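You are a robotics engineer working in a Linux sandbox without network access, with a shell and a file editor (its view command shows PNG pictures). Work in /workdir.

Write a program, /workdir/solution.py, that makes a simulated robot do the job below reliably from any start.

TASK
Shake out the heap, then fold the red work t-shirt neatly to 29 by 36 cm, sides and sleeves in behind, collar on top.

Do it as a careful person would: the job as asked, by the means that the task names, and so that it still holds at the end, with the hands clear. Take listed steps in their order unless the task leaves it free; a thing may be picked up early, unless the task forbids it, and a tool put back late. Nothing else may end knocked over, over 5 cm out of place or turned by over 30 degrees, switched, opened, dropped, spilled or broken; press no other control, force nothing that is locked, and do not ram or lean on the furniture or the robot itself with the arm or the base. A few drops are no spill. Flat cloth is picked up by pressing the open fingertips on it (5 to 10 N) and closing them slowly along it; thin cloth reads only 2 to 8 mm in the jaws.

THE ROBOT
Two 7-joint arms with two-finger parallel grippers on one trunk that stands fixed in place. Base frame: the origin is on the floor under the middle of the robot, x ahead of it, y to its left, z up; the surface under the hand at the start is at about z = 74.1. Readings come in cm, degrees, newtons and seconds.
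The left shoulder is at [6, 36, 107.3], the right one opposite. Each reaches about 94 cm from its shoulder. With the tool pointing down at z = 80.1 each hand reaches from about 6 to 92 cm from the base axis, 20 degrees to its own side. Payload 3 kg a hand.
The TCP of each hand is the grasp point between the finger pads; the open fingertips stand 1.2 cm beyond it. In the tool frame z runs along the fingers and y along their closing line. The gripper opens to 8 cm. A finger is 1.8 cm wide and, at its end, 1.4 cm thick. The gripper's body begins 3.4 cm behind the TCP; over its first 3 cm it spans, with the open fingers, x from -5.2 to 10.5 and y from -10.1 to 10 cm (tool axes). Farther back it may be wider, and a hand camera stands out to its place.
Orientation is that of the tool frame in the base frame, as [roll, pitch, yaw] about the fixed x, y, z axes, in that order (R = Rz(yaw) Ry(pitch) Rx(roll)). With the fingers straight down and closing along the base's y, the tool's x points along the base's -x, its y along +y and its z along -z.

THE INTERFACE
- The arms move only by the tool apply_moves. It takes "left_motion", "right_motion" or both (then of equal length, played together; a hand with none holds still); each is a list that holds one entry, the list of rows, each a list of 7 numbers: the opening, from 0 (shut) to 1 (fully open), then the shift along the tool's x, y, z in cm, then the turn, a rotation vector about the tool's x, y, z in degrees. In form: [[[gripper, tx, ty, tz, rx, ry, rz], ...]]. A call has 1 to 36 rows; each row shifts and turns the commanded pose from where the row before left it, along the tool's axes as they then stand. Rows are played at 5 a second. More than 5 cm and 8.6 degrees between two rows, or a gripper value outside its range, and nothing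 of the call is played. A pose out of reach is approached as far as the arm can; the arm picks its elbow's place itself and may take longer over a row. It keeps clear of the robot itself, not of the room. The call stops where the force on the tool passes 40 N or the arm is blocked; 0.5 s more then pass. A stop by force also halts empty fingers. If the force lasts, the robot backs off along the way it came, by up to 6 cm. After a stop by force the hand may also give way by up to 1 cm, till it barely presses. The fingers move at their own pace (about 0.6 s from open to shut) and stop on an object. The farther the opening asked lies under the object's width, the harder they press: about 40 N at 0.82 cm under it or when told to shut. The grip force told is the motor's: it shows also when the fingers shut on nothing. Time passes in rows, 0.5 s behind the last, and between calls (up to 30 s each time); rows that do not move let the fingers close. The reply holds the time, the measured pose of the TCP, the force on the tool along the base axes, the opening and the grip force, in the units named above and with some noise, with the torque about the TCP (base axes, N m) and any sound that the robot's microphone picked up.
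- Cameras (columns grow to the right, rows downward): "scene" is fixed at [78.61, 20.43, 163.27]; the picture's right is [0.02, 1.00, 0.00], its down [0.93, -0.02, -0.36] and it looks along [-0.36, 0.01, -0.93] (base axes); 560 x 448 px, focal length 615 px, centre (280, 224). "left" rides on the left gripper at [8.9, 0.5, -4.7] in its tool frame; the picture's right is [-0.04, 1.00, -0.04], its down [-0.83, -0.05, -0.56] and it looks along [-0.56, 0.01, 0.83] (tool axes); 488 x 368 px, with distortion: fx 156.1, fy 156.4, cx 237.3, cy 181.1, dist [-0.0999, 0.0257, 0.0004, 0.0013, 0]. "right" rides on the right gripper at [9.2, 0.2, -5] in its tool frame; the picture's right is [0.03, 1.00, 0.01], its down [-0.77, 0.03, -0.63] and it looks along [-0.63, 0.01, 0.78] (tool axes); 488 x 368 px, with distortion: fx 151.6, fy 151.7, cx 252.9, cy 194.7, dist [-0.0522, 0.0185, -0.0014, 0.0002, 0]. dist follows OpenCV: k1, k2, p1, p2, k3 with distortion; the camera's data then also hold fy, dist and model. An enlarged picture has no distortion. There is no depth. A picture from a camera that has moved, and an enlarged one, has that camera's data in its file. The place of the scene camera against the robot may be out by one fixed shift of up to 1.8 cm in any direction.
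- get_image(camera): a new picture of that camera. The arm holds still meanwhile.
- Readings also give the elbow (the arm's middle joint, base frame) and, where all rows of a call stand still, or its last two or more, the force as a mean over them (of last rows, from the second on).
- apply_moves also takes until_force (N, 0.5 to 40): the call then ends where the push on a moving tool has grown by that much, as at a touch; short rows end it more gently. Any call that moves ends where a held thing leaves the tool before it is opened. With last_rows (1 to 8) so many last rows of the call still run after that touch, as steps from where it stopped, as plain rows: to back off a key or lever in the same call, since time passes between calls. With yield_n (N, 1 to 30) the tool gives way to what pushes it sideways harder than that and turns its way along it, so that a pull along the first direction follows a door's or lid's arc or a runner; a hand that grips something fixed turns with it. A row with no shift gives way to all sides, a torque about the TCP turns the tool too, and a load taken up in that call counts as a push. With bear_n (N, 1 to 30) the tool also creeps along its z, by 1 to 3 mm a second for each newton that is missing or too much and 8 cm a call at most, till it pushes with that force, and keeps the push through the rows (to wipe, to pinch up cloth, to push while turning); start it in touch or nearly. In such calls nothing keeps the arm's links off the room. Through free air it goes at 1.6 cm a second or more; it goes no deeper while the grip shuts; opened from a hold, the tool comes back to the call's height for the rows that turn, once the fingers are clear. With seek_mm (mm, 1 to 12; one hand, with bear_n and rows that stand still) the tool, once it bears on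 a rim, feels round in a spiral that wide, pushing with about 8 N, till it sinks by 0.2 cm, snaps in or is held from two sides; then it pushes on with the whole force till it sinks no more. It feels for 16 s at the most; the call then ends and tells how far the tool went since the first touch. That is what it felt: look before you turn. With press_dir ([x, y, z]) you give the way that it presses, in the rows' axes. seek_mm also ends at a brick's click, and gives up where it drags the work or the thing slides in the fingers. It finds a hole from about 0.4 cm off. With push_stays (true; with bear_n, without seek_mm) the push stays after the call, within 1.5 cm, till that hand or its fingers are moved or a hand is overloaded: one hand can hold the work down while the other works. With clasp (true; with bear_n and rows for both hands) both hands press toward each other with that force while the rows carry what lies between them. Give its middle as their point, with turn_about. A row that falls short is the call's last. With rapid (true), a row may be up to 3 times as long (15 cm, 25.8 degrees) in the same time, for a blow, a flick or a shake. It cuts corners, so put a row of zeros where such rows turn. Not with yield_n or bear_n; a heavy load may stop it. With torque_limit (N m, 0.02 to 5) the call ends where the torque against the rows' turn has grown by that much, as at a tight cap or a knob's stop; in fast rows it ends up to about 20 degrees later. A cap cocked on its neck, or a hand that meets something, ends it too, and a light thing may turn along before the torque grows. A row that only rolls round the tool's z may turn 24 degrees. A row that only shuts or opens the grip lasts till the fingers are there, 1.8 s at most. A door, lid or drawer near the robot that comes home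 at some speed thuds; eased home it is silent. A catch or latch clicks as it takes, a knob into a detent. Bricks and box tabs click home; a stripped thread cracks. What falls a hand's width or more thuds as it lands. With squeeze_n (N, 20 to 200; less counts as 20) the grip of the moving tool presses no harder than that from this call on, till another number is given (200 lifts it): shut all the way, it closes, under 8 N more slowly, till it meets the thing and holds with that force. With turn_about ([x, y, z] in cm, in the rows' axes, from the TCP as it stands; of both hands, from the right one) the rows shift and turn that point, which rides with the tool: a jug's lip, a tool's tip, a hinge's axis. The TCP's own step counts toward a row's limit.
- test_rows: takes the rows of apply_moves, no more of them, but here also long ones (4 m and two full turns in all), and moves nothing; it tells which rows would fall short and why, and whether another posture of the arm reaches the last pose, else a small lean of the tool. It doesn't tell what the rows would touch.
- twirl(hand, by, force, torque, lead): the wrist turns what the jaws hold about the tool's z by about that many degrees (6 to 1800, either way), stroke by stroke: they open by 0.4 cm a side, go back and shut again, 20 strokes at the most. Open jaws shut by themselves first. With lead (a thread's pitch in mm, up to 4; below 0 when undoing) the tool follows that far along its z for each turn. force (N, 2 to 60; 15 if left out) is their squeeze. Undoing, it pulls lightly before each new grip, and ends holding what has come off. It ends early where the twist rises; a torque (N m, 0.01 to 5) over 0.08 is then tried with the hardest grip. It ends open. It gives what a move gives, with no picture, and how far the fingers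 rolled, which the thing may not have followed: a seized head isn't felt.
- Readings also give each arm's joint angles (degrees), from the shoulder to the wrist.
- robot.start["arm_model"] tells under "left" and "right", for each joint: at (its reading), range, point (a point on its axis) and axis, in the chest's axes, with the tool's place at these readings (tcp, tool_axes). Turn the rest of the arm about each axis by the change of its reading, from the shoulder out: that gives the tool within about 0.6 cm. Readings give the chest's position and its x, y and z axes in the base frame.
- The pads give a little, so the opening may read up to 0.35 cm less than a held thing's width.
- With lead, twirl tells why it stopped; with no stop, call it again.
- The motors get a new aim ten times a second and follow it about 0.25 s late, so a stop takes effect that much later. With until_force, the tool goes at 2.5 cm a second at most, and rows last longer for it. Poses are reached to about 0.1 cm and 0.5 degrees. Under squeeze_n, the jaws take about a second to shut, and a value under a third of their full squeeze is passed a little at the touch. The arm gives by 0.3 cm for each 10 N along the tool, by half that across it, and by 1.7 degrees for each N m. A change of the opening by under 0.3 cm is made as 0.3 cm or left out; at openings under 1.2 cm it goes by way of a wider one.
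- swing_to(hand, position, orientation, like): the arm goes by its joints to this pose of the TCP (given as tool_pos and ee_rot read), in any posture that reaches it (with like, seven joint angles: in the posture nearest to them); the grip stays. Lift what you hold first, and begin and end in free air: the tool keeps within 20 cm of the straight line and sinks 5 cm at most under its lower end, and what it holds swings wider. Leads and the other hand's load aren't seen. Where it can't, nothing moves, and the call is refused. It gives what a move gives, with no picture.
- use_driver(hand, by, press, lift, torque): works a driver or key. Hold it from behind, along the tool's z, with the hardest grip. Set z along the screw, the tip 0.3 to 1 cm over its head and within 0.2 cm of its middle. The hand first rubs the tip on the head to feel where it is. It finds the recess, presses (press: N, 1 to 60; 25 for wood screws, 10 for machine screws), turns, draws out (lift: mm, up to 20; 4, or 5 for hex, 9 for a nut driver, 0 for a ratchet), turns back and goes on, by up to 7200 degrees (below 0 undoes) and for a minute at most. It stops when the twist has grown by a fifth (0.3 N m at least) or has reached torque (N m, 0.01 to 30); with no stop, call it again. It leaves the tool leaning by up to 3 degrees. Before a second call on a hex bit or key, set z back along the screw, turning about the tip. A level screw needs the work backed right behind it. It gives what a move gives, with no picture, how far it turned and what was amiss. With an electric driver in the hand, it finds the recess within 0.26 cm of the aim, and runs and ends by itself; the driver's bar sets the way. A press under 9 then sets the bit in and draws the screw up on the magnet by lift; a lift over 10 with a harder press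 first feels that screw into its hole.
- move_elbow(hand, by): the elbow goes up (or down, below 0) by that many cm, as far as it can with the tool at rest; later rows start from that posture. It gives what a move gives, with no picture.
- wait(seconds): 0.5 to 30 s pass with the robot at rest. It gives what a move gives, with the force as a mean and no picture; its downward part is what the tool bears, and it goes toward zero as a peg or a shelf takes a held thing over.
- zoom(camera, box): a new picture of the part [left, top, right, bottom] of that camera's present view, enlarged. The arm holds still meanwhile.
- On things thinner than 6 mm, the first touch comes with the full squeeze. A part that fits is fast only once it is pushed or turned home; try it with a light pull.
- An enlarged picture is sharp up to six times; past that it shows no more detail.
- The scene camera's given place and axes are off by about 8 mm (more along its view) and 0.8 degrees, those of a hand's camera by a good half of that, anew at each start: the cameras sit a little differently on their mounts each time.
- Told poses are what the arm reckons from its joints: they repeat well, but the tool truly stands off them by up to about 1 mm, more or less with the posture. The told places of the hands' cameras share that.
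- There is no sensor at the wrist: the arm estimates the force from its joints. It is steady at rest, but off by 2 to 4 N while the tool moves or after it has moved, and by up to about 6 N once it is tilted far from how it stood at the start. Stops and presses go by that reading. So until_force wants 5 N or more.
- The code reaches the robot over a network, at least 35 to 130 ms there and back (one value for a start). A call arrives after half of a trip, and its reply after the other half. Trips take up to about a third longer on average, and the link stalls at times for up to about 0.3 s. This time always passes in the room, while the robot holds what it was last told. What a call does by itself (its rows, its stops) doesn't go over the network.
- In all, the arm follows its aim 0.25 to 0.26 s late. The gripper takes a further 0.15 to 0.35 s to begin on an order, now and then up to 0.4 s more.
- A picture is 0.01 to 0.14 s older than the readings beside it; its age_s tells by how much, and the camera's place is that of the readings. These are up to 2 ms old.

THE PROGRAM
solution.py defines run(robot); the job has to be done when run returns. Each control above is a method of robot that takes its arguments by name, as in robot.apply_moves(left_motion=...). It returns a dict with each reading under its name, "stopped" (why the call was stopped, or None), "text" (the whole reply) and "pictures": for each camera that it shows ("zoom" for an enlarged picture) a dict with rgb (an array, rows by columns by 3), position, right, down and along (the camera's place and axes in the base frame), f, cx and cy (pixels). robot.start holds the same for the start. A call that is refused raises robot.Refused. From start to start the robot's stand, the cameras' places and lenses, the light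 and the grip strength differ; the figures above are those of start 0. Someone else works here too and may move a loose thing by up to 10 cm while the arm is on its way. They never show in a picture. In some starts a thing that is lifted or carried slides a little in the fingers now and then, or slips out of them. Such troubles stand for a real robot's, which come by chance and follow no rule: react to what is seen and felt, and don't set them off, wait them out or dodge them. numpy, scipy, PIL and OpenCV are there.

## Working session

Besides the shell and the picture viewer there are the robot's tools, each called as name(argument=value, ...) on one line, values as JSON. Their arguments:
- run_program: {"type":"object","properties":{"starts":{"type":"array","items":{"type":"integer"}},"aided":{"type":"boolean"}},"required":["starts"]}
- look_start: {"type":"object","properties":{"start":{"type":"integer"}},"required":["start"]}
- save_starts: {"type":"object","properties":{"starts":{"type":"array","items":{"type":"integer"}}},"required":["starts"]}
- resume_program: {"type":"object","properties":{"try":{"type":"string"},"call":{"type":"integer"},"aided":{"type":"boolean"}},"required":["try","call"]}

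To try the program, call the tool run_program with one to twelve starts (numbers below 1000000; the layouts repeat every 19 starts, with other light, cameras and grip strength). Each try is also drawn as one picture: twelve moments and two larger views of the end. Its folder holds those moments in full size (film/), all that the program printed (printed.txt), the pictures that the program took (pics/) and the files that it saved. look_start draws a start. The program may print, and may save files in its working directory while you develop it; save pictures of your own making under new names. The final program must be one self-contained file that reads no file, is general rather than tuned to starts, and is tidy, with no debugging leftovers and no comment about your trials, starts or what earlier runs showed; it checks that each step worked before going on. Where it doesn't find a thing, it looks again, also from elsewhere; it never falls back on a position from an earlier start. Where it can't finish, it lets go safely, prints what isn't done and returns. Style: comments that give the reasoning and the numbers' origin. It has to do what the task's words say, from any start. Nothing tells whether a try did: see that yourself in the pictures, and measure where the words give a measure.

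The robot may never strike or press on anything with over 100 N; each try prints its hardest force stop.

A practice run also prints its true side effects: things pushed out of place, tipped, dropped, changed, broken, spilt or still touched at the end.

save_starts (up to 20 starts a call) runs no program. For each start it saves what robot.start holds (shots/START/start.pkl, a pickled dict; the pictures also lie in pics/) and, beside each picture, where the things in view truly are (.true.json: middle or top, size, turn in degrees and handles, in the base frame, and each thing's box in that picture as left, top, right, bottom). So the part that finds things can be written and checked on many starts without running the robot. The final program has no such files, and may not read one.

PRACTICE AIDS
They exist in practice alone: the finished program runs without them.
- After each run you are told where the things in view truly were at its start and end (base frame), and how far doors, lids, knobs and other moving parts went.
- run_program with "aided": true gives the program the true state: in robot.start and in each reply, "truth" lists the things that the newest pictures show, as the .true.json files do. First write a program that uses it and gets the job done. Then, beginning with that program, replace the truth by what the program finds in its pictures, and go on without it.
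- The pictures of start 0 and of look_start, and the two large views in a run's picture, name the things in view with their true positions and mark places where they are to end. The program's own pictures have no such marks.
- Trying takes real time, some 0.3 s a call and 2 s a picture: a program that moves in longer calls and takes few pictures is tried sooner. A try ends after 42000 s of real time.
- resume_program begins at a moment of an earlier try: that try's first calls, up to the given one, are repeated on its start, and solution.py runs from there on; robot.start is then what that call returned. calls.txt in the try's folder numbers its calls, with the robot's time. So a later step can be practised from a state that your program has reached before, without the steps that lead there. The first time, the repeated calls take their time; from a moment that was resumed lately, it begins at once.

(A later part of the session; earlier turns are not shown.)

```bash
cd /workdir && cat src/d_job.py
```

```text
# ---------------------------------------------------------------- where to pinch
# A grip is a point on the table and the heading of the pleat that the fingers gather there.

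def tip(view, direction):
    """The grip on the cloth's outermost point toward a heading: 3 cm in, where both fingertips find cloth."""
    if view.area == 0:
        raise Mishap("no cloth is in view")
    end = view.points[np.argmax(view.points @ along(direction))]
    inward = unit(view.points[np.linalg.norm(view.points - end, axis=1) < 7].mean(0) - end)
    return end + 3.0 * inward, heading(inward)


def side_grips(view, layout, side):
    """Grips on one side of the shirt, the right hand's on the hem's corner and the left hand's on the
    shoulder; held by these, it hangs open like a flag. None if either is hidden."""
    corner = layout.place([side * HEM[0], 0])
    shoulder = [side * 22.0, np.interp(22.0, *zip(NECK, SLEEVE)) - 2.8]     # over the side seam, just inside the edge
    twin = layout.to_pattern(layout.mirror(layout.spread(shoulder)))        # what the crease lays on the same spot
    shoulder = layout.place(shoulder)
    # A corner at the crease is the shirt's right end; one across from the crease is its back right corner.
    right = tip(view, -45 if layout.beyond(corner) > 20 else -90)
    if (np.linalg.norm(right[0] - corner) > 16 or layout.beyond(shoulder) < 15
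            or PATTERN_GRID.at(PATTERN_DEPTH, twin)[0] > -1.5 or view.grid.at(view.depth, shoulder)[0] < -3):
        return None
    rim = view.grid.points(np.abs(view.depth - 2.5) < 0.2)                  # half a pinch inside the outline
    left = rim[np.argmin(np.linalg.norm(rim - shoulder, axis=1))]
    line = left - right[0]                                                  # 56 cm long in the pattern
    if not (40 < np.linalg.norm(line) < 70 and 20 < heading(line) < 130):   # else the arms would cross
        return None
    return {"left": (left, heading(line)), "right": (right[0], heading(line) if layout.beyond(corner) > 20 else right[1])}


def line_grips(view, point, yaw):
    """Grips on both ends of a fold line across the cloth; its heading points to the left hand's end."""
    line = point + np.arange(-100, 100, 0.1)[:, None] * along(yaw)
    line = line[(view.grid.at(view.depth, line) > 2.2) & (line.min(1) > 2)]     # on the cloth, and on the table
    if len(line) < 300:
        raise Mishap("the fold line crosses less than 30 cm of cloth")
    return {"left": (line[-1], yaw), "right": (line[0], yaw)}


def span(points):
    """How far apart the hands' points lie, seen from above."""
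    return float(np.linalg.norm(np.subtract(points["left"], points["right"])[:2]))


def crowded(points):
    """Whether the hands are so nearly one behind the other that the arms are in each other's way:
    a gripper is 20 cm wide, and wants some room."""
    return len(points) == 2 and points["left"][1] - points["right"][1] < 28


# ---------------------------------------------------------------- handling cloth

PINCH = 5.0         # opening for a pinch: it gathers a pleat half as high, about the length of the pads
HOLDING = 0.08      # least gap that tells of cloth in the jaws: empty they read 0, with thin cloth 0.2 to 0.8
BOTH_HALVES = 0.41  # the gap grows by 0.12 for each ply in the pleat: two read about 0.35, three 0.47
RAPID = 14.5        # cm a row for shakes; the interface allows 15
LOW = TIP + 1.0     # height of the TCP when cloth is put down: the fingertips stay 1 cm off the table
HOMES = {"left": (26, 62), "right": (22, 22)}       # in easy reach; what falls from there stays on the table


class Hands:
    """Pinching, carrying, laying down and letting go of cloth."""

    def __init__(self, arms):
        self.arms = arms
        self.used = set()       # the hands that have reached for cloth since they were last seen empty

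    def yaws(self):
        return {hand: heading(self.arms.axes(hand)[:, 1]) - 90 for hand in HANDS}

    def places(self):
        return {hand: self.arms.position(hand)[:2] for hand in HANDS}

    def grip_axes(self, hand, point, yaw, least_lean=0):
        """Tool axes for a grip, or None if it is off the table or out of reach. Far out the tool has to lean,
        by 20 degrees at most so that its camera clears the table, and last of all to turn outward."""
        out = self.arms.outward(hand, point)
        for lean, share in ((0, 1), (5, 1), (10, 1), (15, 1), (20, 1), (20, 0.6), (20, 0.3), (20, 0)):
            axes = tool(out + share * wrap(yaw - out, 180), max(lean, least_lean))
            if min(point) > 0.5 and self.arms.spare_reach(hand, [*point, TIP], axes) > 0:
                return axes
        return None

    def can_pinch(self, grips):
        return all(self.grip_axes(hand, *grips[hand]) is not None for hand in grips)

    def carry(self, hand, point, yaw=None, least_lean=0):
        """The pose in which a hand holds cloth at a point. From about the shoulder's height up, and far out,
        the tool leans outward: that keeps the wrist within its range and adds to the reach."""
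        out = self.arms.outward(hand, point)
        yaw = out if yaw is None else yaw
        for lean in np.arange(max(np.clip(point[2] - 28, 0, 75), least_lean), 91, 5):
            if self.arms.spare_reach(hand, point, tool(yaw, lean, out)) > 1.5:
                break
        return dict(at=np.array(point, float), axes=tool(yaw, lean, out), lean=lean)

    def holding(self, points, yaws=None, **pace):
        """A waypoint that holds cloth at a point for each hand named."""
        return {**{hand: self.carry(hand, points[hand], yaws and yaws[hand]) for hand in points}, **pace}

    def farthest(self, hand, start, ahead, distance, height):
        """The point so far ahead of a start, or the last one before it that is in reach and over the table."""
        for out in np.arange(distance, -0.1, -0.5):
            point = [*(start + out * ahead), height]
            if point[0] >= 2 and self.arms.spare_reach(hand, point, self.carry(hand, point)["axes"]) > 1:
                break
        return point

    def stations(self, points):
        """Places near the points where a swing may begin or end: 18 cm or more above the table,
        with each arm clear of the other, and neither folded up nor stretched."""
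        stations = {}
        for hand, point in points.items():
            shoulder = self.arms.shoulder(hand)[:2]
            out = point[:2] - shoulder + [0, {"left": 14, "right": -22}[hand] if crowded(points) else 0]
            stations[hand] = np.array([*(shoulder + np.clip(np.linalg.norm(out), 40, 72) * unit(out)), max(point[2], 18)])
        return stations

    def pinch(self, grips):
        """Brings each hand named above its grip, and takes the cloth there."""
        points = {hand: grips[hand][0] for hand in grips}
        # Close behind the left hand, the right one leans its wrist out from under the left forearm.
        leans = {"left": 0, "right": 20 if crowded(points) and span(points) < 32 else 0}
        axes = {hand: self.grip_axes(hand, *grips[hand], leans[hand]) for hand in grips}
        if any(axes[hand] is None for hand in grips):
            raise Mishap("a place to pinch is out of reach")
        self.used.update(grips)
        stations = self.stations({hand: [*points[hand], 22] for hand in grips})
        for hand in sorted(grips, reverse=True):        # the right hand first: the left arm may come above it
            self.arms.swing(hand, stations[hand], axes[hand])
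        self.gather(points, axes, approach=9)           # a heap's height

    def pinch_again(self, hand, point):
        """Smooths out the pleat that a hand has just gathered, by opening on it, and gathers a new one close by."""
        self.arms.play(*({hand: dict(opening=gap)} for gap in (1.8, 3.4, PINCH)))
        self.gather({hand: point}, {hand: self.arms.aim(hand)[1]}, approach=3)      # the other arm is just above

    def gather(self, points, axes, approach):
        """Comes straight down over the last `approach` cm, presses the open fingertips on the cloth
        and closes them slowly along it."""
        arms = self.arms
        # Heights of the TCP at which the fingertips, 1.8 cm wide, just touch the table.
        floor = {hand: TIP * abs(axes[hand][2, 2]) + 0.9 * abs(axes[hand][2, 0]) for hand in points}

        def above(hand, distance, **more):
            return dict(at=np.array([*points[hand], floor[hand]]) - distance * axes[hand][:, 2], **more)

        def clearance(hand):
            return arms.position(hand)[2] - floor[hand]

        arms.move({hand: above(hand, approach, opening=PINCH) for hand in points})
        arms.play({hand: above(hand, 0.9) for hand in points})
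        # The arm gives 0.3 cm for 10 N, so aiming at the table presses flat cloth with about 7 N.
        # Where thicker cloth ends the call early, each hand goes on by that much give at most.
        if arms.play({hand: above(hand, 0.03) for hand in points}, step=0.3, until_force=9):
            arms.play({hand: above(hand, max(clearance(hand) - 0.35, 0.03)) for hand in points})
        # Fingers must not scrape along the bare table: where no cloth holds them off it, they hover.
        bare = [hand for hand in points if clearance(hand) < 0.11]
        if bare:
            log("  BARE", bare)
            arms.play({hand: above(hand, 0.18) for hand in bare})
        if arms.play(*({hand: dict(opening=gap) for hand in points} for gap in (3.4, 1.8, 0))):
            # A stop by force halts the fingers: ease off, and give them 0.8 s to shut.
            arms.play({hand: dict(at=arms.position(hand) + [0, 0, 0.1], opening=0) for hand in points}, {"rows": 4})
        self.check_hold(points)

    def check_hold(self, hands):
        for hand in hands:
            if self.arms.gap(hand) < HOLDING:
                raise Mishap(f"the {hand} hand holds no cloth")

    def release(self, hands):
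        """Opens the fingers and lifts them clear. They open fully only on the way up, so as not to push the cloth."""
        arms = self.arms

        def back(distance, opening):
            return {hand: dict(at=arms.position(hand) - distance * arms.axes(hand)[:, 2], opening=opening)
                    for hand in hands}

        arms.play({hand: dict(opening=3.5) for hand in hands})
        stations = self.stations({hand: arms.position(hand) for hand in hands})
        arms.play(back(2.5, 3.5), back(4, JAW), back(5, JAW),
                  {**{hand: dict(at=stations[hand]) for hand in hands}, "step": 8})

    @staticmethod
    def shake(pose):
        """Waypoints for two quick jerks down and up again; each pauses for a row, or its corner would be cut."""
        return [{**{hand: dict(at=pose[hand]["at"] - [0, 0, drop]) for hand in HANDS if hand in pose}, "step": RAPID}
                for drop in (12, 12, 0, 0, 12, 12, 0, 0)]

    def hang(self, depth, longest, middle, yaws=None):
        """Lifts cloth that hangs `depth` from both hands so high that a shake clears the table, draws its top edge
        taut (to `longest` at most) and shakes it. Returns how far apart the hands then are."""
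        arms = self.arms
        width = span(self.places()) - 2         # slack on the way up, while the tools lean

        def pose(height, **pace):
            points = {"left": [22, middle + width / 2, height], "right": [22, middle - width / 2, height]}
            return self.holding(points, yaws, **pace)

        arms.move({hand: dict(at=arms.position(hand) - 4 * arms.axes(hand)[:, 2]) for hand in HANDS},
                  pose(30, step=7), pose(depth + 14, step=9))
        self.check_hold(HANDS)
        # 6 N is about the least pull that the arms can feel; by then they have gone 1.5 cm too far.
        pull = np.array([0, max(longest - width, 2) / 2, 0])
        arms.play({"left": dict(at=arms.aim("left")[0] + pull), "right": dict(at=arms.aim("right")[0] - pull)},
                  step=0.5, until_force=6)
        self.check_hold(HANDS)
        log("  TAUT", round(width, 1), round(span(self.places()), 1))
        width = max(width, span(self.places()) - 1.5)
        arms.move(pose(depth + 14), *self.shake(pose(depth + 14)))
        return width

    def fling(self, ends, ahead, depth, yaws=None):
        """Lays down what hangs `depth` from both hands, and lets go of it at the ends. The hands swing it ahead and
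        drop for two rows, a third of its period, so that its lower edge lands at the far end of the swing.
        Then they come back and down at about 45 degrees, which pays the cloth out flat."""
        top, throw = 1.16 * depth, depth + 1.5
        back = np.linspace((throw - 3.5, top - 13), (4, 5), round(depth / 9) + 1)
        path = [(throw, top, 9), (throw - 1.5, top - 5.5, RAPID), *((*point, RAPID) for point in back), (0, LOW, 3)]
        waypoints = []
        for out, height, step in path:
            # A tool rights itself by 18 degrees a row at most: more would add rows and spoil the timing.
            waypoints.append({"step": step, **{
                hand: self.carry(hand, self.farthest(hand, ends[hand], ahead, out, height), yaws and yaws[hand],
                                 waypoints[-1][hand]["lean"] - 18 if waypoints else 0) for hand in HANDS}})
            log("    LAY", *(np.append(waypoints[-1][hand]["at"], waypoints[-1][hand]["lean"]) for hand in HANDS))
        self.arms.move(*waypoints)
        self.check_hold(HANDS)
        self.release(HANDS)

    def let_go(self):
        """Lowers whatever the hands hold onto the table, opens them and takes each to its own side."""
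        arms = self.arms
        holders = [hand for hand in HANDS if HOLDING < arms.gap(hand) < 2.5 and arms.position(hand)[2] > 8]
        if any(arms.position(hand)[2] > 30 for hand in holders):
            arms.play(self.holding({hand: [*HOMES[hand], arms.position(hand)[2]] for hand in holders}),
                      self.holding({hand: [*HOMES[hand], 8] for hand in holders}), step=7)
        elif holders:
            arms.play(self.holding({hand: [*arms.position(hand)[:2], 8] for hand in holders}, self.yaws()))
        if self.used:
            self.release(self.used)
            arms.play(self.holding({hand: [*HOMES[hand], 35] for hand in self.used}), step=7)


# ---------------------------------------------------------------- the job

WIDTH, LENGTH = 29.0, 36.0
SLACK = 0.6         # what the pinches leave in the first side's fold, till the second fold draws it out
MOST_STEPS = 60     # the job takes 6 or 7 steps if each works at once; the rest is for doing them again
LOOSE, SPREAD, HALVED, HALF_TUCKED, FOLDED = "loose", "spread out", "folded in half", "folded but for one side", "folded"


class Job:
    """Looks at the shirt before each step, and goes on only if the step before has left it as it should."""

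    def __init__(self, robot):
        self.arms = Arms(robot)
        self.eyes = Eyes(self.arms)
        self.hands = Hands(self.arms)
        self.table_known = False
< truncated lines 266-270 >
...rty
    def off(self):
        """By what share a measure may be off: 6 percent, and one more for each ten steps gone by,
        since starting again gets less and less worth its while."""
        return 0.06 + self.steps / 1000

    def shed(self, hand):
        """Makes sure that no cloth has caught on the fingers, lest they drag the shirt off the table.
        Raised and tilted, they stand out against the wall. If red shows on them, they are pointed down and shaken."""
        arms = self.arms
        for yaw in (0, 60, 0):
            arms.swing(hand, [*HOMES[hand], 58], tool(0, 30))
            if not self.eyes.cloth_on(hand):
                self.hands.used.discard(hand)
                return
            pose = {hand: dict(at=np.array([*HOMES[hand], 45.0]), axes=tool(yaw), opening=JAW)}
            arms.move(pose, *self.hands.shake(pose))
        raise Mishap(f"cloth stays on the {hand} hand's fingers")

    def park(self):
        """Takes the right hand out of the way, to where its camera sees what hangs from the left one."""
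        frame, place = self.arms.frame, [40, -52, 112]
        if np.linalg.norm(frame.to_base(self.arms.position("right")) - place) > 2:
            self.arms.swing("right", frame.from_base(place), frame.axes.T @ tool(80, 62))

    def lookouts(self, places):
        """Takes the left camera to one place after another. From 65 cm up it sees the table's whole depth;
        the tool leans because the camera is mounted at a slant."""
        self.park()
        for place in places:
            self.arms.swing("left", [*place, 65], tool(180, 22, 0))
            yield place

    def look(self):
        for hand in sorted(self.hands.used):
            self.shed(hand)
        for _ in self.lookouts([(31, 48), (20, 25), (20, 75)]):
            view = self.eyes.top_view()
            if view.area > LEAST_AREA:
                return view
        raise Mishap("the shirt is not to be seen on the table")

    def find_table(self):
        """Sets the table's axes: its edges by sight, and its height by a touch well clear of the heap."""
        arms = self.arms
        arms.frame = Frame([0, 0, NOMINAL_TOP], 0.0)
        if not any(self.eyes.survey() for _ in self.lookouts([(60, 27), (52, 5), (52, 50)])):
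            raise Mishap("no table with a red heap on it is in view")
        view = self.eyes.top_view()
        spot = max([(16, 80), (12, 30)], key=lambda spot: -view.grid.at(view.depth, spot)[0])
        arms.swing("left", [*spot, 22], tool(0))
        arms.move({"left": dict(at=[*spot, TIP + 2.3], opening=JAW)})       # the told height is good to about 1 cm
        touched = arms.play({"left": dict(at=[*spot, TIP - 2.7])}, step=0.14, until_force=6)
        height = arms.position("left")[2] - TIP
        arms.move({"left": dict(at=[*spot, 22])})
        if not touched or height > 2:
            raise Mishap("the table was not felt where it should be")
        arms.frame.origin[2] += height
        self.table_known = True
        log("TABLE", np.round(arms.frame.origin, 2).tolist(), heading(arms.frame.axes[:, 0]), self.eyes.deep, self.eyes.clutter)

    def loose_grip(self, view):
        """Where to pick the shirt up for a shake. A heap is taken by its sharpest tip, which is likely a corner.
        A shirt that was shaken before is taken by its right end, which hung lowest and so is a corner for sure;
        every fourth time in a row by its far end instead, lest the same tangle come back for ever."""
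        grips = sorted((tip(view, direction) for direction in range(0, 360, 10)),
                       key=lambda grip: np.sum(np.linalg.norm(view.points - grip[0], axis=1) < 9))
        if view.area > 1000:        # twice a heap's
            grips.insert(0, tip(view, 0 if self.shakes % 4 == 3 else -90))
        grips = [grip for grip in grips if self.hands.can_pinch({"left": grip})]
        if not grips:
            raise Mishap("no part of the shirt is in reach")
        return grips[9 * self.mishaps % len(grips)]         # after a mishap, somewhere else

    def side(self, view):
        """Grips for both hands on one side of the shirt, or None if no side lies open and in reach."""
        if view.area < 0.42 * PATTERN_AREA:         # with a single crease it covers about half its area
            return None
        for layout in fit_layouts(view):
            log("  FIT", layout.parameters, "size", round(layout.size, 3), "misfit", round(layout.misfit, 2))
            for side in (1, -1):
                grips = side_grips(view, layout, side)
                if grips and self.hands.can_pinch(grips):
                    mark(view, layout.place(resample(PATTERN, 0.5)), (255, 255, 0), line=True)
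                    mark(view, [g[0] for g in grips.values()])
                    return grips
        return None

    def rope(self, grip):
        """Shakes the shirt from one pinch of the left hand, so that it hangs as a rope, and lays that along the
        table with its tail to the right. The hand keeps hold. Returns whether it fell out to its full length."""
        arms, hands = self.arms, self.hands
        log("ACT rope")
        hands.pinch({"left": grip})
        top = np.array([24.0, 34.0, DIAGONAL + 12])         # clear of the table through the shakes
        pose = hands.holding({"left": top}, step=10)
        start = arms.position("left")
        arms.move({"left": dict(at=start + [0, 0, 4])},
                  hands.holding({"left": [*(0.4 * start + 0.6 * top)[:2], 45]}, step=10), pose, *hands.shake(pose))
        hands.check_hold(["left"])
        length = np.clip(self.eyes.hanging_length(), 35, DIAGONAL)
        log("  HANG", top, "L", round(length, 1))
        # Held anywhere near a corner, it hangs 60 cm or more. A shorter rope is thick, and is laid farther in.
        full = length > 58
        lane, tail = 16 if full else 26, 20
        # Slowly to 20 cm from the table's right edge: should it slip there, it still falls on the table.
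        # Then down to the left, and 8 cm farther than it is long, which draws the tail out straight.
        arms.move(hands.holding({"left": [lane + 2, tail, length + 5]}, step=4),
                  hands.holding({"left": [lane - 1, tail + length + 8, 3]}, step=8))
        hands.check_hold(["left"])
        return full

    def shake_out(self, view):
        """Ropes the shirt, takes the rope's tail as well and lays the shirt out between the two. As a rule they
        are a sleeve and the opposite corner of the hem, and it then lies flat but for a crease between them."""
        arms, hands, grip = self.arms, self.hands, self.loose_grip(view)
        self.stage, self.shakes, self.spreads = LOOSE, self.shakes + 1, 0
        if not self.rope(grip):
            hands.release(["left"])
            self.rope(tip(self.look(), -90))
        log("ACT stretch")
        arms.swing("right", [14, 16, 42], tool(45))         # above the tail, to see it
        hands.pinch({"right": tip(self.eyes.top_view("right", Grid((-12, -12), (60, 80))), -90)})
        depth = 48      # of the other sleeve below the diagonal
        width = hands.hang(depth, DIAGONAL + 2, middle=42)
        left = min(12 + width, self.eyes.clutter[1] - 6)
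        hands.fling({"left": np.array([7.0, left]), "right": np.array([7.0, left - width])}, along(0), depth)

    def spread(self, grips):
        """Lifts the shirt by one side, shakes it and lays it out with that side along the table's front edge and
        the collar to the left. It comes to lie on its other face."""
        arms, hands = self.arms, self.hands
        log("ACT spread")
        hands.pinch(grips)
        self.stage, self.shakes, self.spreads = LOOSE, 0, self.spreads + 1
        depth = HEM[0] + SLEEVE[0] - 2.3        # from the grips to the other sleeve's tip
        width = hands.hang(depth, 62, middle=42)
        # The far side, 43 cm on, has to stay within the 79.5 cm that a hand reaches along the table.
        near = {hand: np.clip(arms.shoulder(hand)[0] + 79.5 - 43, 2, 4.5) for hand in HANDS}
        hands.fling({"left": np.array([near["left"], 9 + width]), "right": np.array([near["right"], 9])}, along(0), depth)
        self.stage = SPREAD

    def fold_in_half(self, view, flat):
        """Lifts the shirt by both ends of the line across its middle, turns it by a quarter and lays it down
        from the front: the hem's half comes to lie underneath, the collar on top and toward the robot."""
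        hands = self.hands
        log("ACT half_fold")
        # The round crease takes up about 1 cm. Laid only once, the shoulders are still gathered by as much.
        share = 1 - (LENGTH + (0.9 if self.spreads > 1 else -0.2)) / NECK[1]
        grips = line_grips(view, (flat.hem + share * flat.length) * along(flat.heading), flat.heading - 90)
        mark(view, [g[0] for g in grips.values()])
        hands.pinch(grips)
        self.stage = LOOSE
        yaws = {hand: yaw + 90 - grips[hand][1] for hand, yaw in hands.yaws().items()}      # the pleats turn along
        middle = 30     # there both hands reach both sides, and the sleeves are still on the table
        width = hands.hang(LENGTH, span(hands.places()) + 4, middle, yaws)
        ends = {"left": np.array([LENGTH + 3, middle + width / 2]), "right": np.array([LENGTH + 3, middle - width / 2])}
        hands.fling(ends, along(180), LENGTH, yaws)
        self.stage = HALVED

    def tuck(self, packet, side):
        """Folds the left (1) or right (-1) side in behind, sleeve and all: the hands lift its fold line till the
        flap hangs free over the shirt, and lay it back outward, so that the flap lands first and is covered."""
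        arms, hands = self.arms, self.hands
        log("ACT tuck", side)
        # The round fold puts the finished edge about 1.3 cm outside the pinched line.
        # The second fold is measured from the first, which makes up for any error in that.
        across = (WIDTH / 2 if side == 1 else WIDTH - packet.sides[1] - SLACK) - 1.3
        # One hand is at the crease, the other well short of the hem (33 cm on), so that both take both halves.
        points = {hand: packet.origin + [side * across, distance] @ packet.axes
                  for hand, distance in zip(HANDS, (3.0, 24.5))}
        hands.pinch({hand: (points[hand], packet.heading - 180) for hand in HANDS})
        for shift in ([0.6, -1.2], [-0.6, -1.2]):
            if arms.gap("right") < BOTH_HALVES:         # the hem's corner would drop out and lie askew
                log("  AGAIN", arms.gap("right"))
                hands.pinch_again("right", points["right"] + shift @ packet.axes)
        points = hands.places()
        self.stage = LOOSE
        yaw = hands.yaws()["left"]

        def pose(inward, height, **pace):
            left, right = ([*(points[hand] + [-side * inward, taut] @ packet.axes), height + TIP]
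                           for hand, taut in zip(HANDS, (-0.5, 0.5)))
            return {"left": hands.carry("left", left, yaw), "right": dict(at=right), **pace}

        # The sleeve hangs 23 cm. Up and down just steeper than 45 degrees, the rest of the shirt is not dragged;
        # the pause at the top lets the flap's swing die down.
        arms.move(pose(1.5, 4), pose(19, 23), pose(23, 24.5, step=2), {"rows": 3},
                  *(pose(*point, step=3) for point in ((17, 17), (9.5, 11), (3.5, 5.5), (0, 1.8))))
        hands.check_hold(HANDS)
        hands.release(HANDS)
        self.stage = HALF_TUCKED if side == 1 else FOLDED

    def in_order(self, packet):
        """Whether the folds so far are right."""
        off, left, right = self.off, packet.sides[1], packet.sides[-1]
        if self.stage == HALVED:
            shape = min(left, right) > WIDTH / 2 + 4        # there is a flap to tuck on each side
        elif self.stage == HALF_TUCKED:
            shape = abs(left + SLACK - WIDTH / 2) < 1.5 * off * WIDTH
        else:
            # The sloping shoulders and the neck leave 7 percent of the rectangle empty.
            shape = (abs(packet.width - WIDTH) < off * WIDTH and abs(left - right) / 2 < 1.5 * off * WIDTH
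                     and packet.fill > 0.93 - off)
        return shape and abs(packet.length - LENGTH) < off * LENGTH

    def step(self):
        """Looks at the shirt and does what comes next. Returns the finished packet, or None if more is to do."""
        self.steps += 1
        if not self.table_known:
            self.find_table()
        view = self.look()
        if self.mishaps >= 3:       # a step that keeps failing is given up for a fresh shake
            return self.shake_out(view)
        if self.stage in (HALVED, HALF_TUCKED, FOLDED):
            packet = Packet(view)
            if view.face_up and self.in_order(packet):
                return packet if self.stage == FOLDED else self.tuck(packet, 1 if self.stage == HALVED else -1)
            print(f"Starting again: {self.stage}, the shirt is not neat ({packet.width:.1f} by {packet.length:.1f} cm).")
            return self.shake_out(view)
        # Each lay takes out wrinkles, but its pinches shift the front against the back: more than three do harm.
        grips = self.side(view) if self.spreads < (2 if view.face_up else 3) else None
        if self.stage == SPREAD and view.face_up and view.area > 0.7 * PATTERN_AREA:
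            flat = Flat(view)
            # With no further lay to come, 5 percent more will do: a shirt of a smaller size lacks that much area.
            if flat.is_smooth(self.off if grips else self.off + 0.05):
                return self.fold_in_half(view, flat)
        return self.spread(grips) if grips else self.shake_out(view)

    def recover(self):
        """Lets go after a mishap."""
        self.mishaps += 1
        try:
            self.hands.let_go()
        except Mishap as trouble:
            print(f"While letting go: {trouble}.")

    def stand_clear(self):
        """Takes the left hand from above the shirt to its own side, where it was at the start."""
        start, frame = self.arms.robot.start, self.arms.frame
        try:
            self.arms.swing("left", frame.from_base(start["left_tool_pos"]),
                            frame.axes.T @ turn("xyz", start["left_ee_rot"]))
        except Mishap as trouble:
            print(f"While standing clear: {trouble}.")


def run(robot):
    job, packet = Job(robot), None
    while not packet and job.steps < MOST_STEPS and job.mishaps < 8:
        try:
            packet = job.step()
            job.mishaps = 0
        except Mishap as trouble:
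            log("MISHAP", trouble)
            print(f"Letting go and looking again: {trouble}.")
            job.recover()
    portrait(job)
    job.stand_clear()
    if packet:
        print(f"The shirt is folded, collar on top, to {packet.width:.1f} by {packet.length:.1f} cm.")
    else:
        print(f"Not done: the shirt is not neatly folded to {WIDTH:.0f} by {LENGTH:.0f} cm. It is left {job.stage}.")
```

```bash
cd /workdir && cat src/z_debug.py && cat build.sh && cat tools/final.py && cat tools/bias.py && cat tools/offline.py && cat tools/mkresume.py
```

```text
# ================================================================ DEBUG (development only)
import time as _time, pickle as _pickle, traceback as _tb
_T0 = _time.time(); _LOG = None; _N = [0]; _TRUTH = [None]; _V = [0]; _ARMS = [None]
def log(*a):
    global _LOG
    if _LOG is None: _LOG = open("log.txt", "w")
    with np.printoptions(precision=1, suppress=True, linewidth=200):
        print(*a, file=_LOG, flush=True)
def _r(v): return np.round(np.asarray(v, float), 1).tolist()
_call = Arms.call
def _dcall(self, name, **kw):
    _ARMS[0] = self
    who = "/".join(f.name for f in _tb.extract_stack()[-6:-1] if not f.name.startswith(("_", "<")) and f.name not in ("run", "move", "colours"))
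    try:
        rep = _call(self, name, **kw)
    except Exception as e:
        log("REFUSED", name, who, e); raise
    _N[0] += 1
    s = self.state
    opts = {k: v for k, v in kw.items() if not k.endswith("motion") and k not in ("position", "orientation", "like")}
    n = [len(v[0]) for k, v in kw.items() if k.endswith("motion")]
    log(f"[{_N[0]}] {name} {who} {n} {opts} t={s['t']:.1f} real={_time.time()-_T0:.0f}", ("STOP " + rep["stopped"]) if rep.get("stopped") else "")
    extra = [l for l in rep["text"].split("\n") if not l.startswith(("t:", "left_", "right_", "chest", "left joints", "right joints", "stopped", "stops so far", "taken"))]
    if extra and name != "zoom": log("     TEXT", extra)
    if name in ("apply_moves", "swing_to", "wait"):
        for h in HANDS:
            if h + "_motion" in kw or kw.get("hand") == h:
                log("     ", h[0], _r(self.position(h)), "F", s[h + "_ft_force"], "gap", s[h + "_finger_gap"], "q", [int(q) for q in s[h + "_joint angles"]])
    for t in rep.get("truth", []) or []:
        if "shirt" in t["name"]:
            d = dict(c=_r(self.frame.from_base(t["own_corners"])), neck=_r(self.frame.from_base(t["neck"])), open=t["lies_open"], k=_r(self.frame.from_base(t["corners"])), top=float(round(t["top_z"] - self.frame.origin[2], 1)),
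                     **{k: v for k, v in t.items() if k not in ("own_corners", "neck", "lies_open", "top_z", "name", "box", "centre", "corners")})
            if d != _TRUTH[0]: log("      T", d)
            _TRUTH[0] = d
    return rep
Arms.call = _dcall
_tv = Eyes.top_view; _col = Eyes.colours
def _dcol(self, *a):
    r = _col(self, *a); self.last_rgb = r[0]; return r
Eyes.colours = _dcol
def _dtv(self, *a, **k):
    v = _tv(self, *a, **k); v.rgb = self.last_rgb; _V[0] += 1; v.name = f"v{_V[0]:02d}_c{_N[0]}"
    log("  VIEW", v.name, "area", round(v.area), "pale", round(v.pale.sum() / PX ** 2, 1))
    _pickle.dump(dict(low=v.grid.low, shape=v.grid.shape, rgb=cv2.imencode(".png", v.rgb)[1], cloth=np.packbits(v.cloth), pale=np.packbits(v.pale), truth=_TRUTH[0],
                      origin=self.arms.frame.origin, axes=self.arms.frame.axes, deep=self.deep, clutter=self.clutter, grey=self.grey), open(v.name + ".pkl", "wb"))
    v.im = v.rgb[..., ::-1].copy()
    cs, _ = cv2.findContours(v.cloth.astype(np.uint8), cv2.RETR_LIST, cv2.CHAIN_APPROX_NONE)
    cv2.drawContours(v.im, cs, -1, (0, 255, 255), 1)
    v.im = np.ascontiguousarray(v.im[::-1, ::-1])
    if _TRUTH[0]:
        for p, l in zip(_TRUTH[0]["c"] + [_TRUTH[0]["neck"]], ["h0", "h1", "s2", "s3", "n"]): mark(v, [p[:2]], (255, 255, 255), l)
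    mark(v, [[self.deep, 0], [0, 0], [0, 130]], (255, 128, 0), line=True)
    mark(v, [[self.deep, self.clutter[1]], self.clutter, [self.clutter[0], 130]], (255, 128, 0), line=True)
    return v
Eyes.top_view = _dtv
def mark(v, pts, col=(255, 0, 255), label=None, line=False):
    if not hasattr(v, "im"): return
    px = [(int(v.grid.shape[1] - 1 - (p[1] - v.grid.low[1]) * PX), int(v.grid.shape[0] - 1 - (p[0] - v.grid.low[0]) * PX)) for p in pts]
    if line: cv2.polylines(v.im, [np.array(px, np.int32)], False, col, 1)
    else:
        for p in px: cv2.circle(v.im, p, 3, col, -1)
    if label: cv2.putText(v.im, label, (px[0][0] + 4, px[0][1] - 4), 0, 0.5, col, 1)
    cv2.imwrite(v.name + ".jpg", v.im)
def portrait(job):
    a = job.arms
    a.swing("left", [14, 52, 30], tool(-70, 10))
    cv2.imwrite("portrait.jpg", a.call("zoom", camera="left", box=[90, 20, 400, 250])["pictures"]["zoom"]["rgb"][..., ::-1])
_run = run
def run(robot):
    try:
        _run(robot)
    except Exception:
        log(_tb.format_exc()); print(_tb.format_exc()[-400:])
    print("real", round(_time.time() - _T0))
_step = Job.step
def _dstep(self):
    if _time.time() - _T0 > LIMIT + {LOOSE: 0, SPREAD: 900}.get(self.stage, 2500):
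        self.look(); self.steps = 999; return None
    return _step(self)
Job.step = _dstep
LIMIT = 9000
#!/bin/sh
cd /workdir && cat src/a_core.py src/b_eyes.py src/c_shirt.py src/d_job.py "$@" src/z_debug.py > solution.py && python -m py_compile solution.py
"""Builds the tidy solution: src without the development lines."""
import ast, re, sys, builtins
out = sys.argv[1] if len(sys.argv) > 1 else '/workdir/solution.py'
text = ''.join(open(f'/workdir/src/{n}.py').read() for n in ('a_core', 'b_eyes', 'c_shirt', 'd_job'))
lines = [l for l in text.split('\n') if not re.match(r'\s*(log|mark|portrait)\(', l)]
text = '\n'.join(lines)
tree = ast.parse(text)
loads = {n.id for n in ast.walk(tree) if isinstance(n, ast.Name) and isinstance(n.ctx, ast.Load)}
attrs = {n.attr for n in ast.walk(tree) if isinstance(n, ast.Attribute) and isinstance(n.ctx, ast.Load)}
stores = {n.id for n in ast.walk(tree) if isinstance(n, ast.Name) and isinstance(n.ctx, ast.Store)}
defs = {n.name for n in ast.walk(tree) if isinstance(n, (ast.FunctionDef, ast.ClassDef))}
args = {a.arg for n in ast.walk(tree) if isinstance(n, ast.arguments) for a in n.args + n.kwonlyargs + [x for x in (n.vararg, n.kwarg) if x]}
imports = {(a.asname or a.name) for n in ast.walk(tree) if isinstance(n, (ast.Import, ast.ImportFrom)) for a in n.names}
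handlers = {n.name for n in ast.walk(tree) if isinstance(n, ast.ExceptHandler)}
print('undefined', loads - stores - defs - args - imports - handlers - set(dir(builtins)))
print('unused names', (stores | defs | imports) - loads - attrs - {'_', 'run', '__init__'})
print('unused attributes', {n.attr for n in ast.walk(tree) if isinstance(n, ast.Attribute) and isinstance(n.ctx, ast.Store)} - attrs)
for f in ast.walk(tree):
    if isinstance(f, ast.FunctionDef):
        s = {n.id for n in ast.walk(f) if isinstance(n, ast.Name) and isinstance(n.ctx, ast.Store)} | {a.arg for a in f.args.args}
        l = {n.id for n in ast.walk(f) if isinstance(n, ast.Name) and isinstance(n.ctx, ast.Load)}
        if s - l - {'_'}: print('unused in', f.name, s - l - {'_'})
print('lines', len(lines), 'longest', max(map(len, lines)), 'over 125:', sum(len(l) > 125 for l in lines))
open(out, 'w').write(text)
"""shift of the top view against the truth, from the hem edge and the neck of open lays"""
import sys,re; sys.path.insert(0,'/workdir/tools')
from offline import *
g=load_src('src/a_core.py','src/b_eyes.py','src/c_shirt.py'); g['log']=lambda *a:None
def bias(d):
    H=[];N=[];U=[];F=[]
    for f in sorted(glob.glob(d+'/v*.pkl')):
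        v=load_view(g,f)
        if v.grid.shape[1]<500 or not v.truth: continue
        c=np.array(v.truth['c'])[:,:2]; n=np.array(v.truth['neck'][:2])
        if v.area>2750 and n[1]>65:
            h=c[np.argmax(c[:2,0])]
            H.append(-v.grid.at(v.depth,h+[-3,0])[0]); N.append(v.grid.at(v.depth,n)[0])
        if 800<v.area<1800 and n[0]<10 and 22<n[1]<38 and v.face_up: U.append(-v.grid.at(v.depth,n)[0])
    m=lambda a: np.median(a) if a else np.nan
    return m(H),m(N),m(U),len(H)
if __name__=='__main__':
  for d in sys.argv[1:]:
    h,n,u,k=bias(d)
    if not k: continue
    L=open(d+'/log.txt').read()
    left=re.findall(r'ACT tuck 1.*?PACKET \[.*?\] \[\S+ +(\S+) +\S+ +(\S+)',L,re.S)
    print(d[-12:],'hem %+.1f neck %+.1f -> dy %+.1f stretch %+.1f | du %+.1f'%(h,n,(h+n)/2,n-h,u),k,left)
import sys, glob, pickle, os
sys.path.insert(0,'/workdir/tools')
from geo import loadpic
from mont import mont
def load_src(*names):
    g={'log':print,'mark':lambda *a,**k:None}
    exec(compile("".join(open('/workdir/'+n).read() for n in names),'src','exec'),g); return g
import numpy as np, cv2
def load_view(g, f):
    d=pickle.load(open(f,'rb')); sh=d['shape']; grid=g['Grid'](d['low'], d['low']+(np.array(sh)-0.5)/g['PX'])
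    un=lambda b: np.unpackbits(b)[:sh[0]*sh[1]].reshape(sh)>0
    rgb=cv2.imdecode(d['rgb'],1); pale=g['morph'](un(d['cloth']),cv2.MORPH_ERODE,0.8); tint=g['chroma'](rgb)-d['grey']['left']
    if pale.any(): pale&=(tint[...,0]<0.6*np.median(tint[pale][:,0]))&(rgb[...,1]>1.3*np.median(rgb[pale][:,1]))
    v=g['View'](grid,un(d['cloth']),pale); v.rgb=rgb; v.d=d; v.truth=d['truth']; v.file=f
    return v
def canvas(v,boost=False):
    im=v.rgb[...,::-1].copy()
    if boost:
        r=v.rgb[...,0].astype('f4'); m=np.median(r[v.cloth])
        im[v.cloth]=np.clip(128+(r[v.cloth]/m-1)*350,0,255)[:,None]
    return np.ascontiguousarray(im[::-1,::-1])
def px(v,pts): 
    pts=np.asarray(pts,float).reshape(-1,np.shape(pts)[-1])
    return np.round(np.c_[v.grid.shape[1]-1-(pts[:,1]-v.grid.low[1])*4, v.grid.shape[0]-1-(pts[:,0]-v.grid.low[0])*4]).astype(np.int32)
def draw_truth(v,im):
    if v.truth:
        for p,l in zip(px(v,v.truth['c']+[v.truth['neck']]),['h0','h1','s2','s3','n']):
            cv2.circle(im,tuple(p),3,(255,255,0),-1); cv2.putText(im,l,(p[0]+4,p[1]-4),0,.5,(255,255,0),1)
"""usage: mkresume.py view.pkl:t ... -> exp/resume.py: restore(robot) gives a Job with the table as known at that look (chosen by robot time t)"""
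import sys,pickle,re,os,numpy as np
cases={}
for a in sys.argv[1:]:
    f,t=a.split(':'); d=pickle.load(open(f,'rb'))
    L=open(os.path.dirname(f)+'/log.txt').read(); L=L[L.index('VIEW '+os.path.basename(f)[:-4]):].split('\n')[1]
    cases[float(t)]=dict(origin=d['origin'].tolist(),x=d['axes'][:,0].tolist(),deep=float(d['deep']),clutter=np.asarray(d['clutter']).tolist(),
        grey={h:g.tolist() for h,g in d['grey'].items()},packet=[float(x) for x in re.findall(r'-?\d+\.?\d*',L)] if 'PACKET' in L else None)
open('/workdir/exp/resume.py','w').write(f'''
CASES = {cases!r}
def restore(robot):
    c = CASES[min(CASES, key=lambda t: abs(t - robot.start["t"]))]
    robot.start = {{**robot.start, **robot.wait(seconds=0.5)}}
    robot.start["pictures"] = {{h: robot.get_image(camera=h)["pictures"][h] for h in HANDS}}
    job = Job(robot); arms, e = job.arms, job.eyes
    arms.frame = Frame(c["origin"], heading(c["x"]))
    arms.opening = {{h: arms.gap(h) if arms.gap(h) > 2 else 0 for h in HANDS}}
    job.table_known = True; job.case = c
    e.deep, e.clutter = c["deep"], np.array(c["clutter"])
    e.grey = {{h: np.array(g) for h, g in c["grey"].items()}}
    e.grid = Grid((-12, -12), (e.deep + 2, 130))
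    return job
''')
```

```bash
cd /workdir && sed -n 258,278p src/d_job.py; ls runs | tail -26; ls tools; cat tools/foldseq.py; cat tools/tuckgaps.py; python tools/bias.py runs/019_* runs/018_* 2>&1 | cut -c1-150
```

```text
class Job:
    """Looks at the shirt before each step, and goes on only if the step before has left it as it should."""

    def __init__(self, robot):
        self.arms = Arms(robot)
        self.eyes = Eyes(self.arms)
        self.hands = Hands(self.arms)
        self.table_known = False
        self.stage = LOOSE
        self.steps = 0
        self.shakes = self.spreads = self.mishaps = 0       # in a row

    @property
    def off(self):
        """By what share a measure may be off: 6 percent, and one more for each ten steps gone by,
        since starting again gets less and less worth its while."""
        return 0.06 + self.steps / 1000

    def shed(self, hand):
        """Makes sure that no cloth has caught on the fingers, lest they drag the shirt off the table.
        Raised and tilted, they stand out against the wall. If red shows on them, they are pointed down and shaken."""
018_start6
018_start9
019_start200
019_start201
019_start202
019_start203
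019_start204
019_start205
019_start206
019_start207
019_start208
019_start209
019_start210
019_start211
020_start300
020_start301
020_start302
020_start303
020_start304
020_start305
020_start306
020_start307
020_start308
020_start309
020_start310
020_start311
alllooks.py
bias.py
big.py
brief.sh
final.py
finals.py
fits.py
foldseq.py
geo.py
grips.py
gripstats.py
halves.py
hidden.py
mkresume.py
mock.py
mont.py
offline.py
pinches.py
replay.py
stage_views.py
story.py
t_stand.py
t_survey.py
tuckgaps.py
twist.py
"""flat, halved, half tucked, folded views of every fold sequence: foldseq.py scale dirs..."""
import sys,re; sys.path.insert(0,'/workdir/tools')
from offline import *
g=load_src('src/a_core.py','src/b_eyes.py','src/c_shirt.py'); g['log']=lambda *a:None
def sequences(d):
    vs=[load_view(g,f) for f in sorted(glob.glob(d+'/v*.pkl'))]; vs=[v for v in vs if v.grid.shape[1]>500]
    for i,v in enumerate(vs[:-1]):
        w=vs[i+1]
        if v.face_up and v.area>2600 and w.face_up and 1300<w.area<1900:
            p=g['Packet'](w)
            if not(31<p.length<42 and p.width<64 and p.fill>0.75): continue
            seq=[v,w]
            for x in vs[i+2:i+5]:
                if x.face_up and 750<x.area<1600 and g['Packet'](x).fill>0.72 and g['Packet'](x).width<52: seq.append(x)
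                else: break
            yield seq if len(seq)<5 else seq[:3]+seq[4:]
if __name__=='__main__':
    ims=[];labs=[]
    for d in sys.argv[2:]:
        for seq in sequences(d):
            f=g['Flat'](seq[0]); ps=[g['Packet'](v) for v in seq[1:]]
            name=d[-3:]+' '+seq[0].file.split('/')[-1][:3]
            print(name,'F %.1f %.1f %.1f %.3f'%(f.length,f.width,f.skew,f.openness),*('| L%.1f W%.1f %.1f/%.1f f%.2f'%(p.length,p.width,p.sides[1],p.sides[-1],p.fill) for p in ps))
            row=[canvas(seq[0])[-300:-40,200:500]]+[canvas(v)[-300:-40,a:b] for v,(a,b) in zip(seq[1:],((280,520),(315,520),(315,485)))]
            row=np.hstack(row); ims.append(np.pad(row,((0,0),(0,915-row.shape[1]),(0,0)))); labs.append(name)
    cv2.imwrite('/workdir/view/a.png',mont(ims,2,labs,float(sys.argv[1])))
import sys,re,ast,numpy as np
for d in sys.argv[1:]:
    L=open(d+'/log.txt').read().split('\n')
    for i,l in enumerate(L):
        if l.startswith('ACT tuck'):
            side=int(l.split()[-1]); rec={'l':[], 'r':[]}; T=None; notes=[]
            for m in L[i+1:]:
                if m.startswith('['): who=m.split()[2]; stop='STOP' in m
                if m.startswith('  BARE'): notes.append(m.strip())
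                if m.startswith('      T '): T=ast.literal_eval(m[8:])
                k=re.match(r'\s+([lr]) \[(.*?)\] F \[(.*?)\] gap (\S+)',m)
                if k and 'tuck' in who and 'release' not in who:
                    z=float(k[2].split(',')[2]); fz=float(k[3].split(',')[2])
                    if z<2.05 or float(k[4])<2: rec[k[1]].append(f"{z}/{fz:.0f}N"+('S' if stop else '')+(f"/g{k[4]}" if float(k[4])<2 else ''))
                if m.startswith('  PACKET'):
                    n=[float(x) for x in re.findall(r'-?\d+\.?\d*',m)]
                    c=np.array(T['c'])[1 if side==1 else 0] if T else np.zeros(3)
                    print(d[-3:],f"{side:2d} hem ({n[0]-c[0]:.0f},{side*(c[1]-n[1]):.0f})",'| R',' '.join(rec['r']),'| L',' '.join(rec['l']),notes or ''); break
                if m.startswith('MISHAP'): print(d[-3:],side,m[:90]); break
019_start200 hem -0.1 neck -0.2 -> dy -0.2 stretch -0.1 | du -0.7 2 [('36.', '14.2')]
019_start201 hem +0.1 neck -0.0 -> dy +0.0 stretch -0.1 | du -0.2 5 [('33.4', '15.8')]
019_start202 hem -0.9 neck -0.5 -> dy -0.7 stretch +0.5 | du -0.5 1 [('36.9', '12.9')]
019_start203 hem -0.2 neck -0.0 -> dy -0.1 stretch +0.2 | du +0.4 4 [('35.2', '13.5'), ('35.5', '14.1')]
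019_start204 hem -1.0 neck -0.6 -> dy -0.8 stretch +0.4 | du +0.1 3 [('35.7', '13.7')]
019_start205 hem -1.0 neck +0.0 -> dy -0.5 stretch +1.1 | du +0.2 3 [('35.', '13.9')]
019_start206 hem +0.7 neck +0.4 -> dy +0.6 stretch -0.4 | du -0.0 9 []
019_start207 hem +0.0 neck -1.3 -> dy -0.6 stretch -1.3 | du +nan 5 []
019_start208 hem -0.7 neck -0.8 -> dy -0.7 stretch -0.1 | du -0.3 1 [('37.6', '13.1')]
019_start209 hem -0.3 neck +0.9 -> dy +0.3 stretch +1.2 | du -0.8 3 [('35.', '15.1')]
019_start210 hem -0.6 neck +0.1 -> dy -0.2 stretch +0.7 | du -0.0 3 [('35.3', '15.')]
019_start211 hem -0.4 neck -0.6 -> dy -0.5 stretch -0.2 | du +0.8 3 [('34.8', '13.3'), ('35.6', '14.1')]
018_start100 hem -0.7 neck -0.3 -> dy -0.5 stretch +0.4 | du -0.1 5 [('36.5', '26.2'), ('36.2', '14.2')]
018_start103 hem -0.8 neck +0.0 -> dy -0.4 stretch +0.9 | du +0.2 5 [('35.5', '14.'), ('36.8', '14.8')]
018_start106 hem +0.0 neck +0.2 -> dy +0.1 stretch +0.1 | du +1.2 4 [('34.4', '14.4')]
018_start107 hem -0.8 neck -0.7 -> dy -0.7 stretch +0.1 | du +nan 12 []
018_start112 hem -2.0 neck -1.1 -> dy -1.6 stretch +0.9 | du +0.1 3 []
018_start114 hem -1.7 neck -0.7 -> dy -1.2 stretch +0.9 | du -0.6 3 [('36.8', '13.5')]
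018_start119 hem +0.3 neck -0.5 -> dy -0.1 stretch -0.9 | du +1.4 6 []
/018_start14 hem -1.5 neck -0.3 -> dy -0.9 stretch +1.1 | du -0.3 1 [('36.3', '13.6')]
s/018_start2 hem +0.7 neck +0.1 -> dy +0.4 stretch -0.6 | du +nan 2 []
s/018_start6 hem -1.9 neck -1.0 -> dy -1.5 stretch +0.8 | du +0.5 3 [('36.', '13.9')]
s/018_start9 hem -1.2 neck +0.1 -> dy -0.6 stretch +1.3 | du -0.1 4 [('35.8', '14.2')]
```

```bash
cd /workdir && python tools/foldseq.py 1.5 runs/019_start203 runs/019_start211 runs/020_start307 runs/020_start303 2>&1 | tail -20
```

```text
203 v11 F 67.8 45.4 2.6 0.922 | L35.8 W52.2 28.6/22.7 f0.86 | L35.2 W35.5 13.5/22.0 f0.93 | L35.8 W32.2 14.5/17.2 f0.89
203 v22 F 67.2 46.4 3.3 0.933 | L35.7 W58.5 25.8/28.3 f0.82 | L35.5 W44.8 14.1/28.6 f0.86 | L35.5 W29.2 15.5/14.1 f0.95
211 v07 F 67.0 46.6 1.5 0.926 | L35.4 W53.7 26.9/24.8 f0.86 | L34.8 W38.7 13.3/24.3 f0.90 | L34.5 W31.7 14.8/16.2 f0.90
211 v18 F 66.4 46.7 0.9 0.902 | L36.0 W54.8 27.2/25.7 f0.84 | L35.6 W40.7 14.1/25.9 f0.88 | L36.0 W27.7 15.6/12.5 f0.92
307 v07 F 66.2 43.2 0.5 0.870 | L36.0 W50.4 26.9/23.3 f0.86 | L35.8 W37.0 13.7/23.0 f0.91 | L35.8 W30.6 14.6/14.8 f0.90
303 v07 F 66.1 45.2 2.9 0.871 | L36.9 W51.8 23.3/26.1 f0.85 | L37.5 W39.5 13.1/25.8 f0.89 | L39.0 W31.3 15.6/14.4 f0.83
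303 v15 F 66.4 44.6 3.0 0.883 | L36.2 W60.5 25.3/30.5 f0.79
303 v22 F 66.1 44.9 2.5 0.864 | L36.7 W51.4 26.6/23.6 f0.85 | L36.9 W36.2 13.0/23.0 f0.91 | L36.9 W30.7 14.4/14.8 f0.85
```

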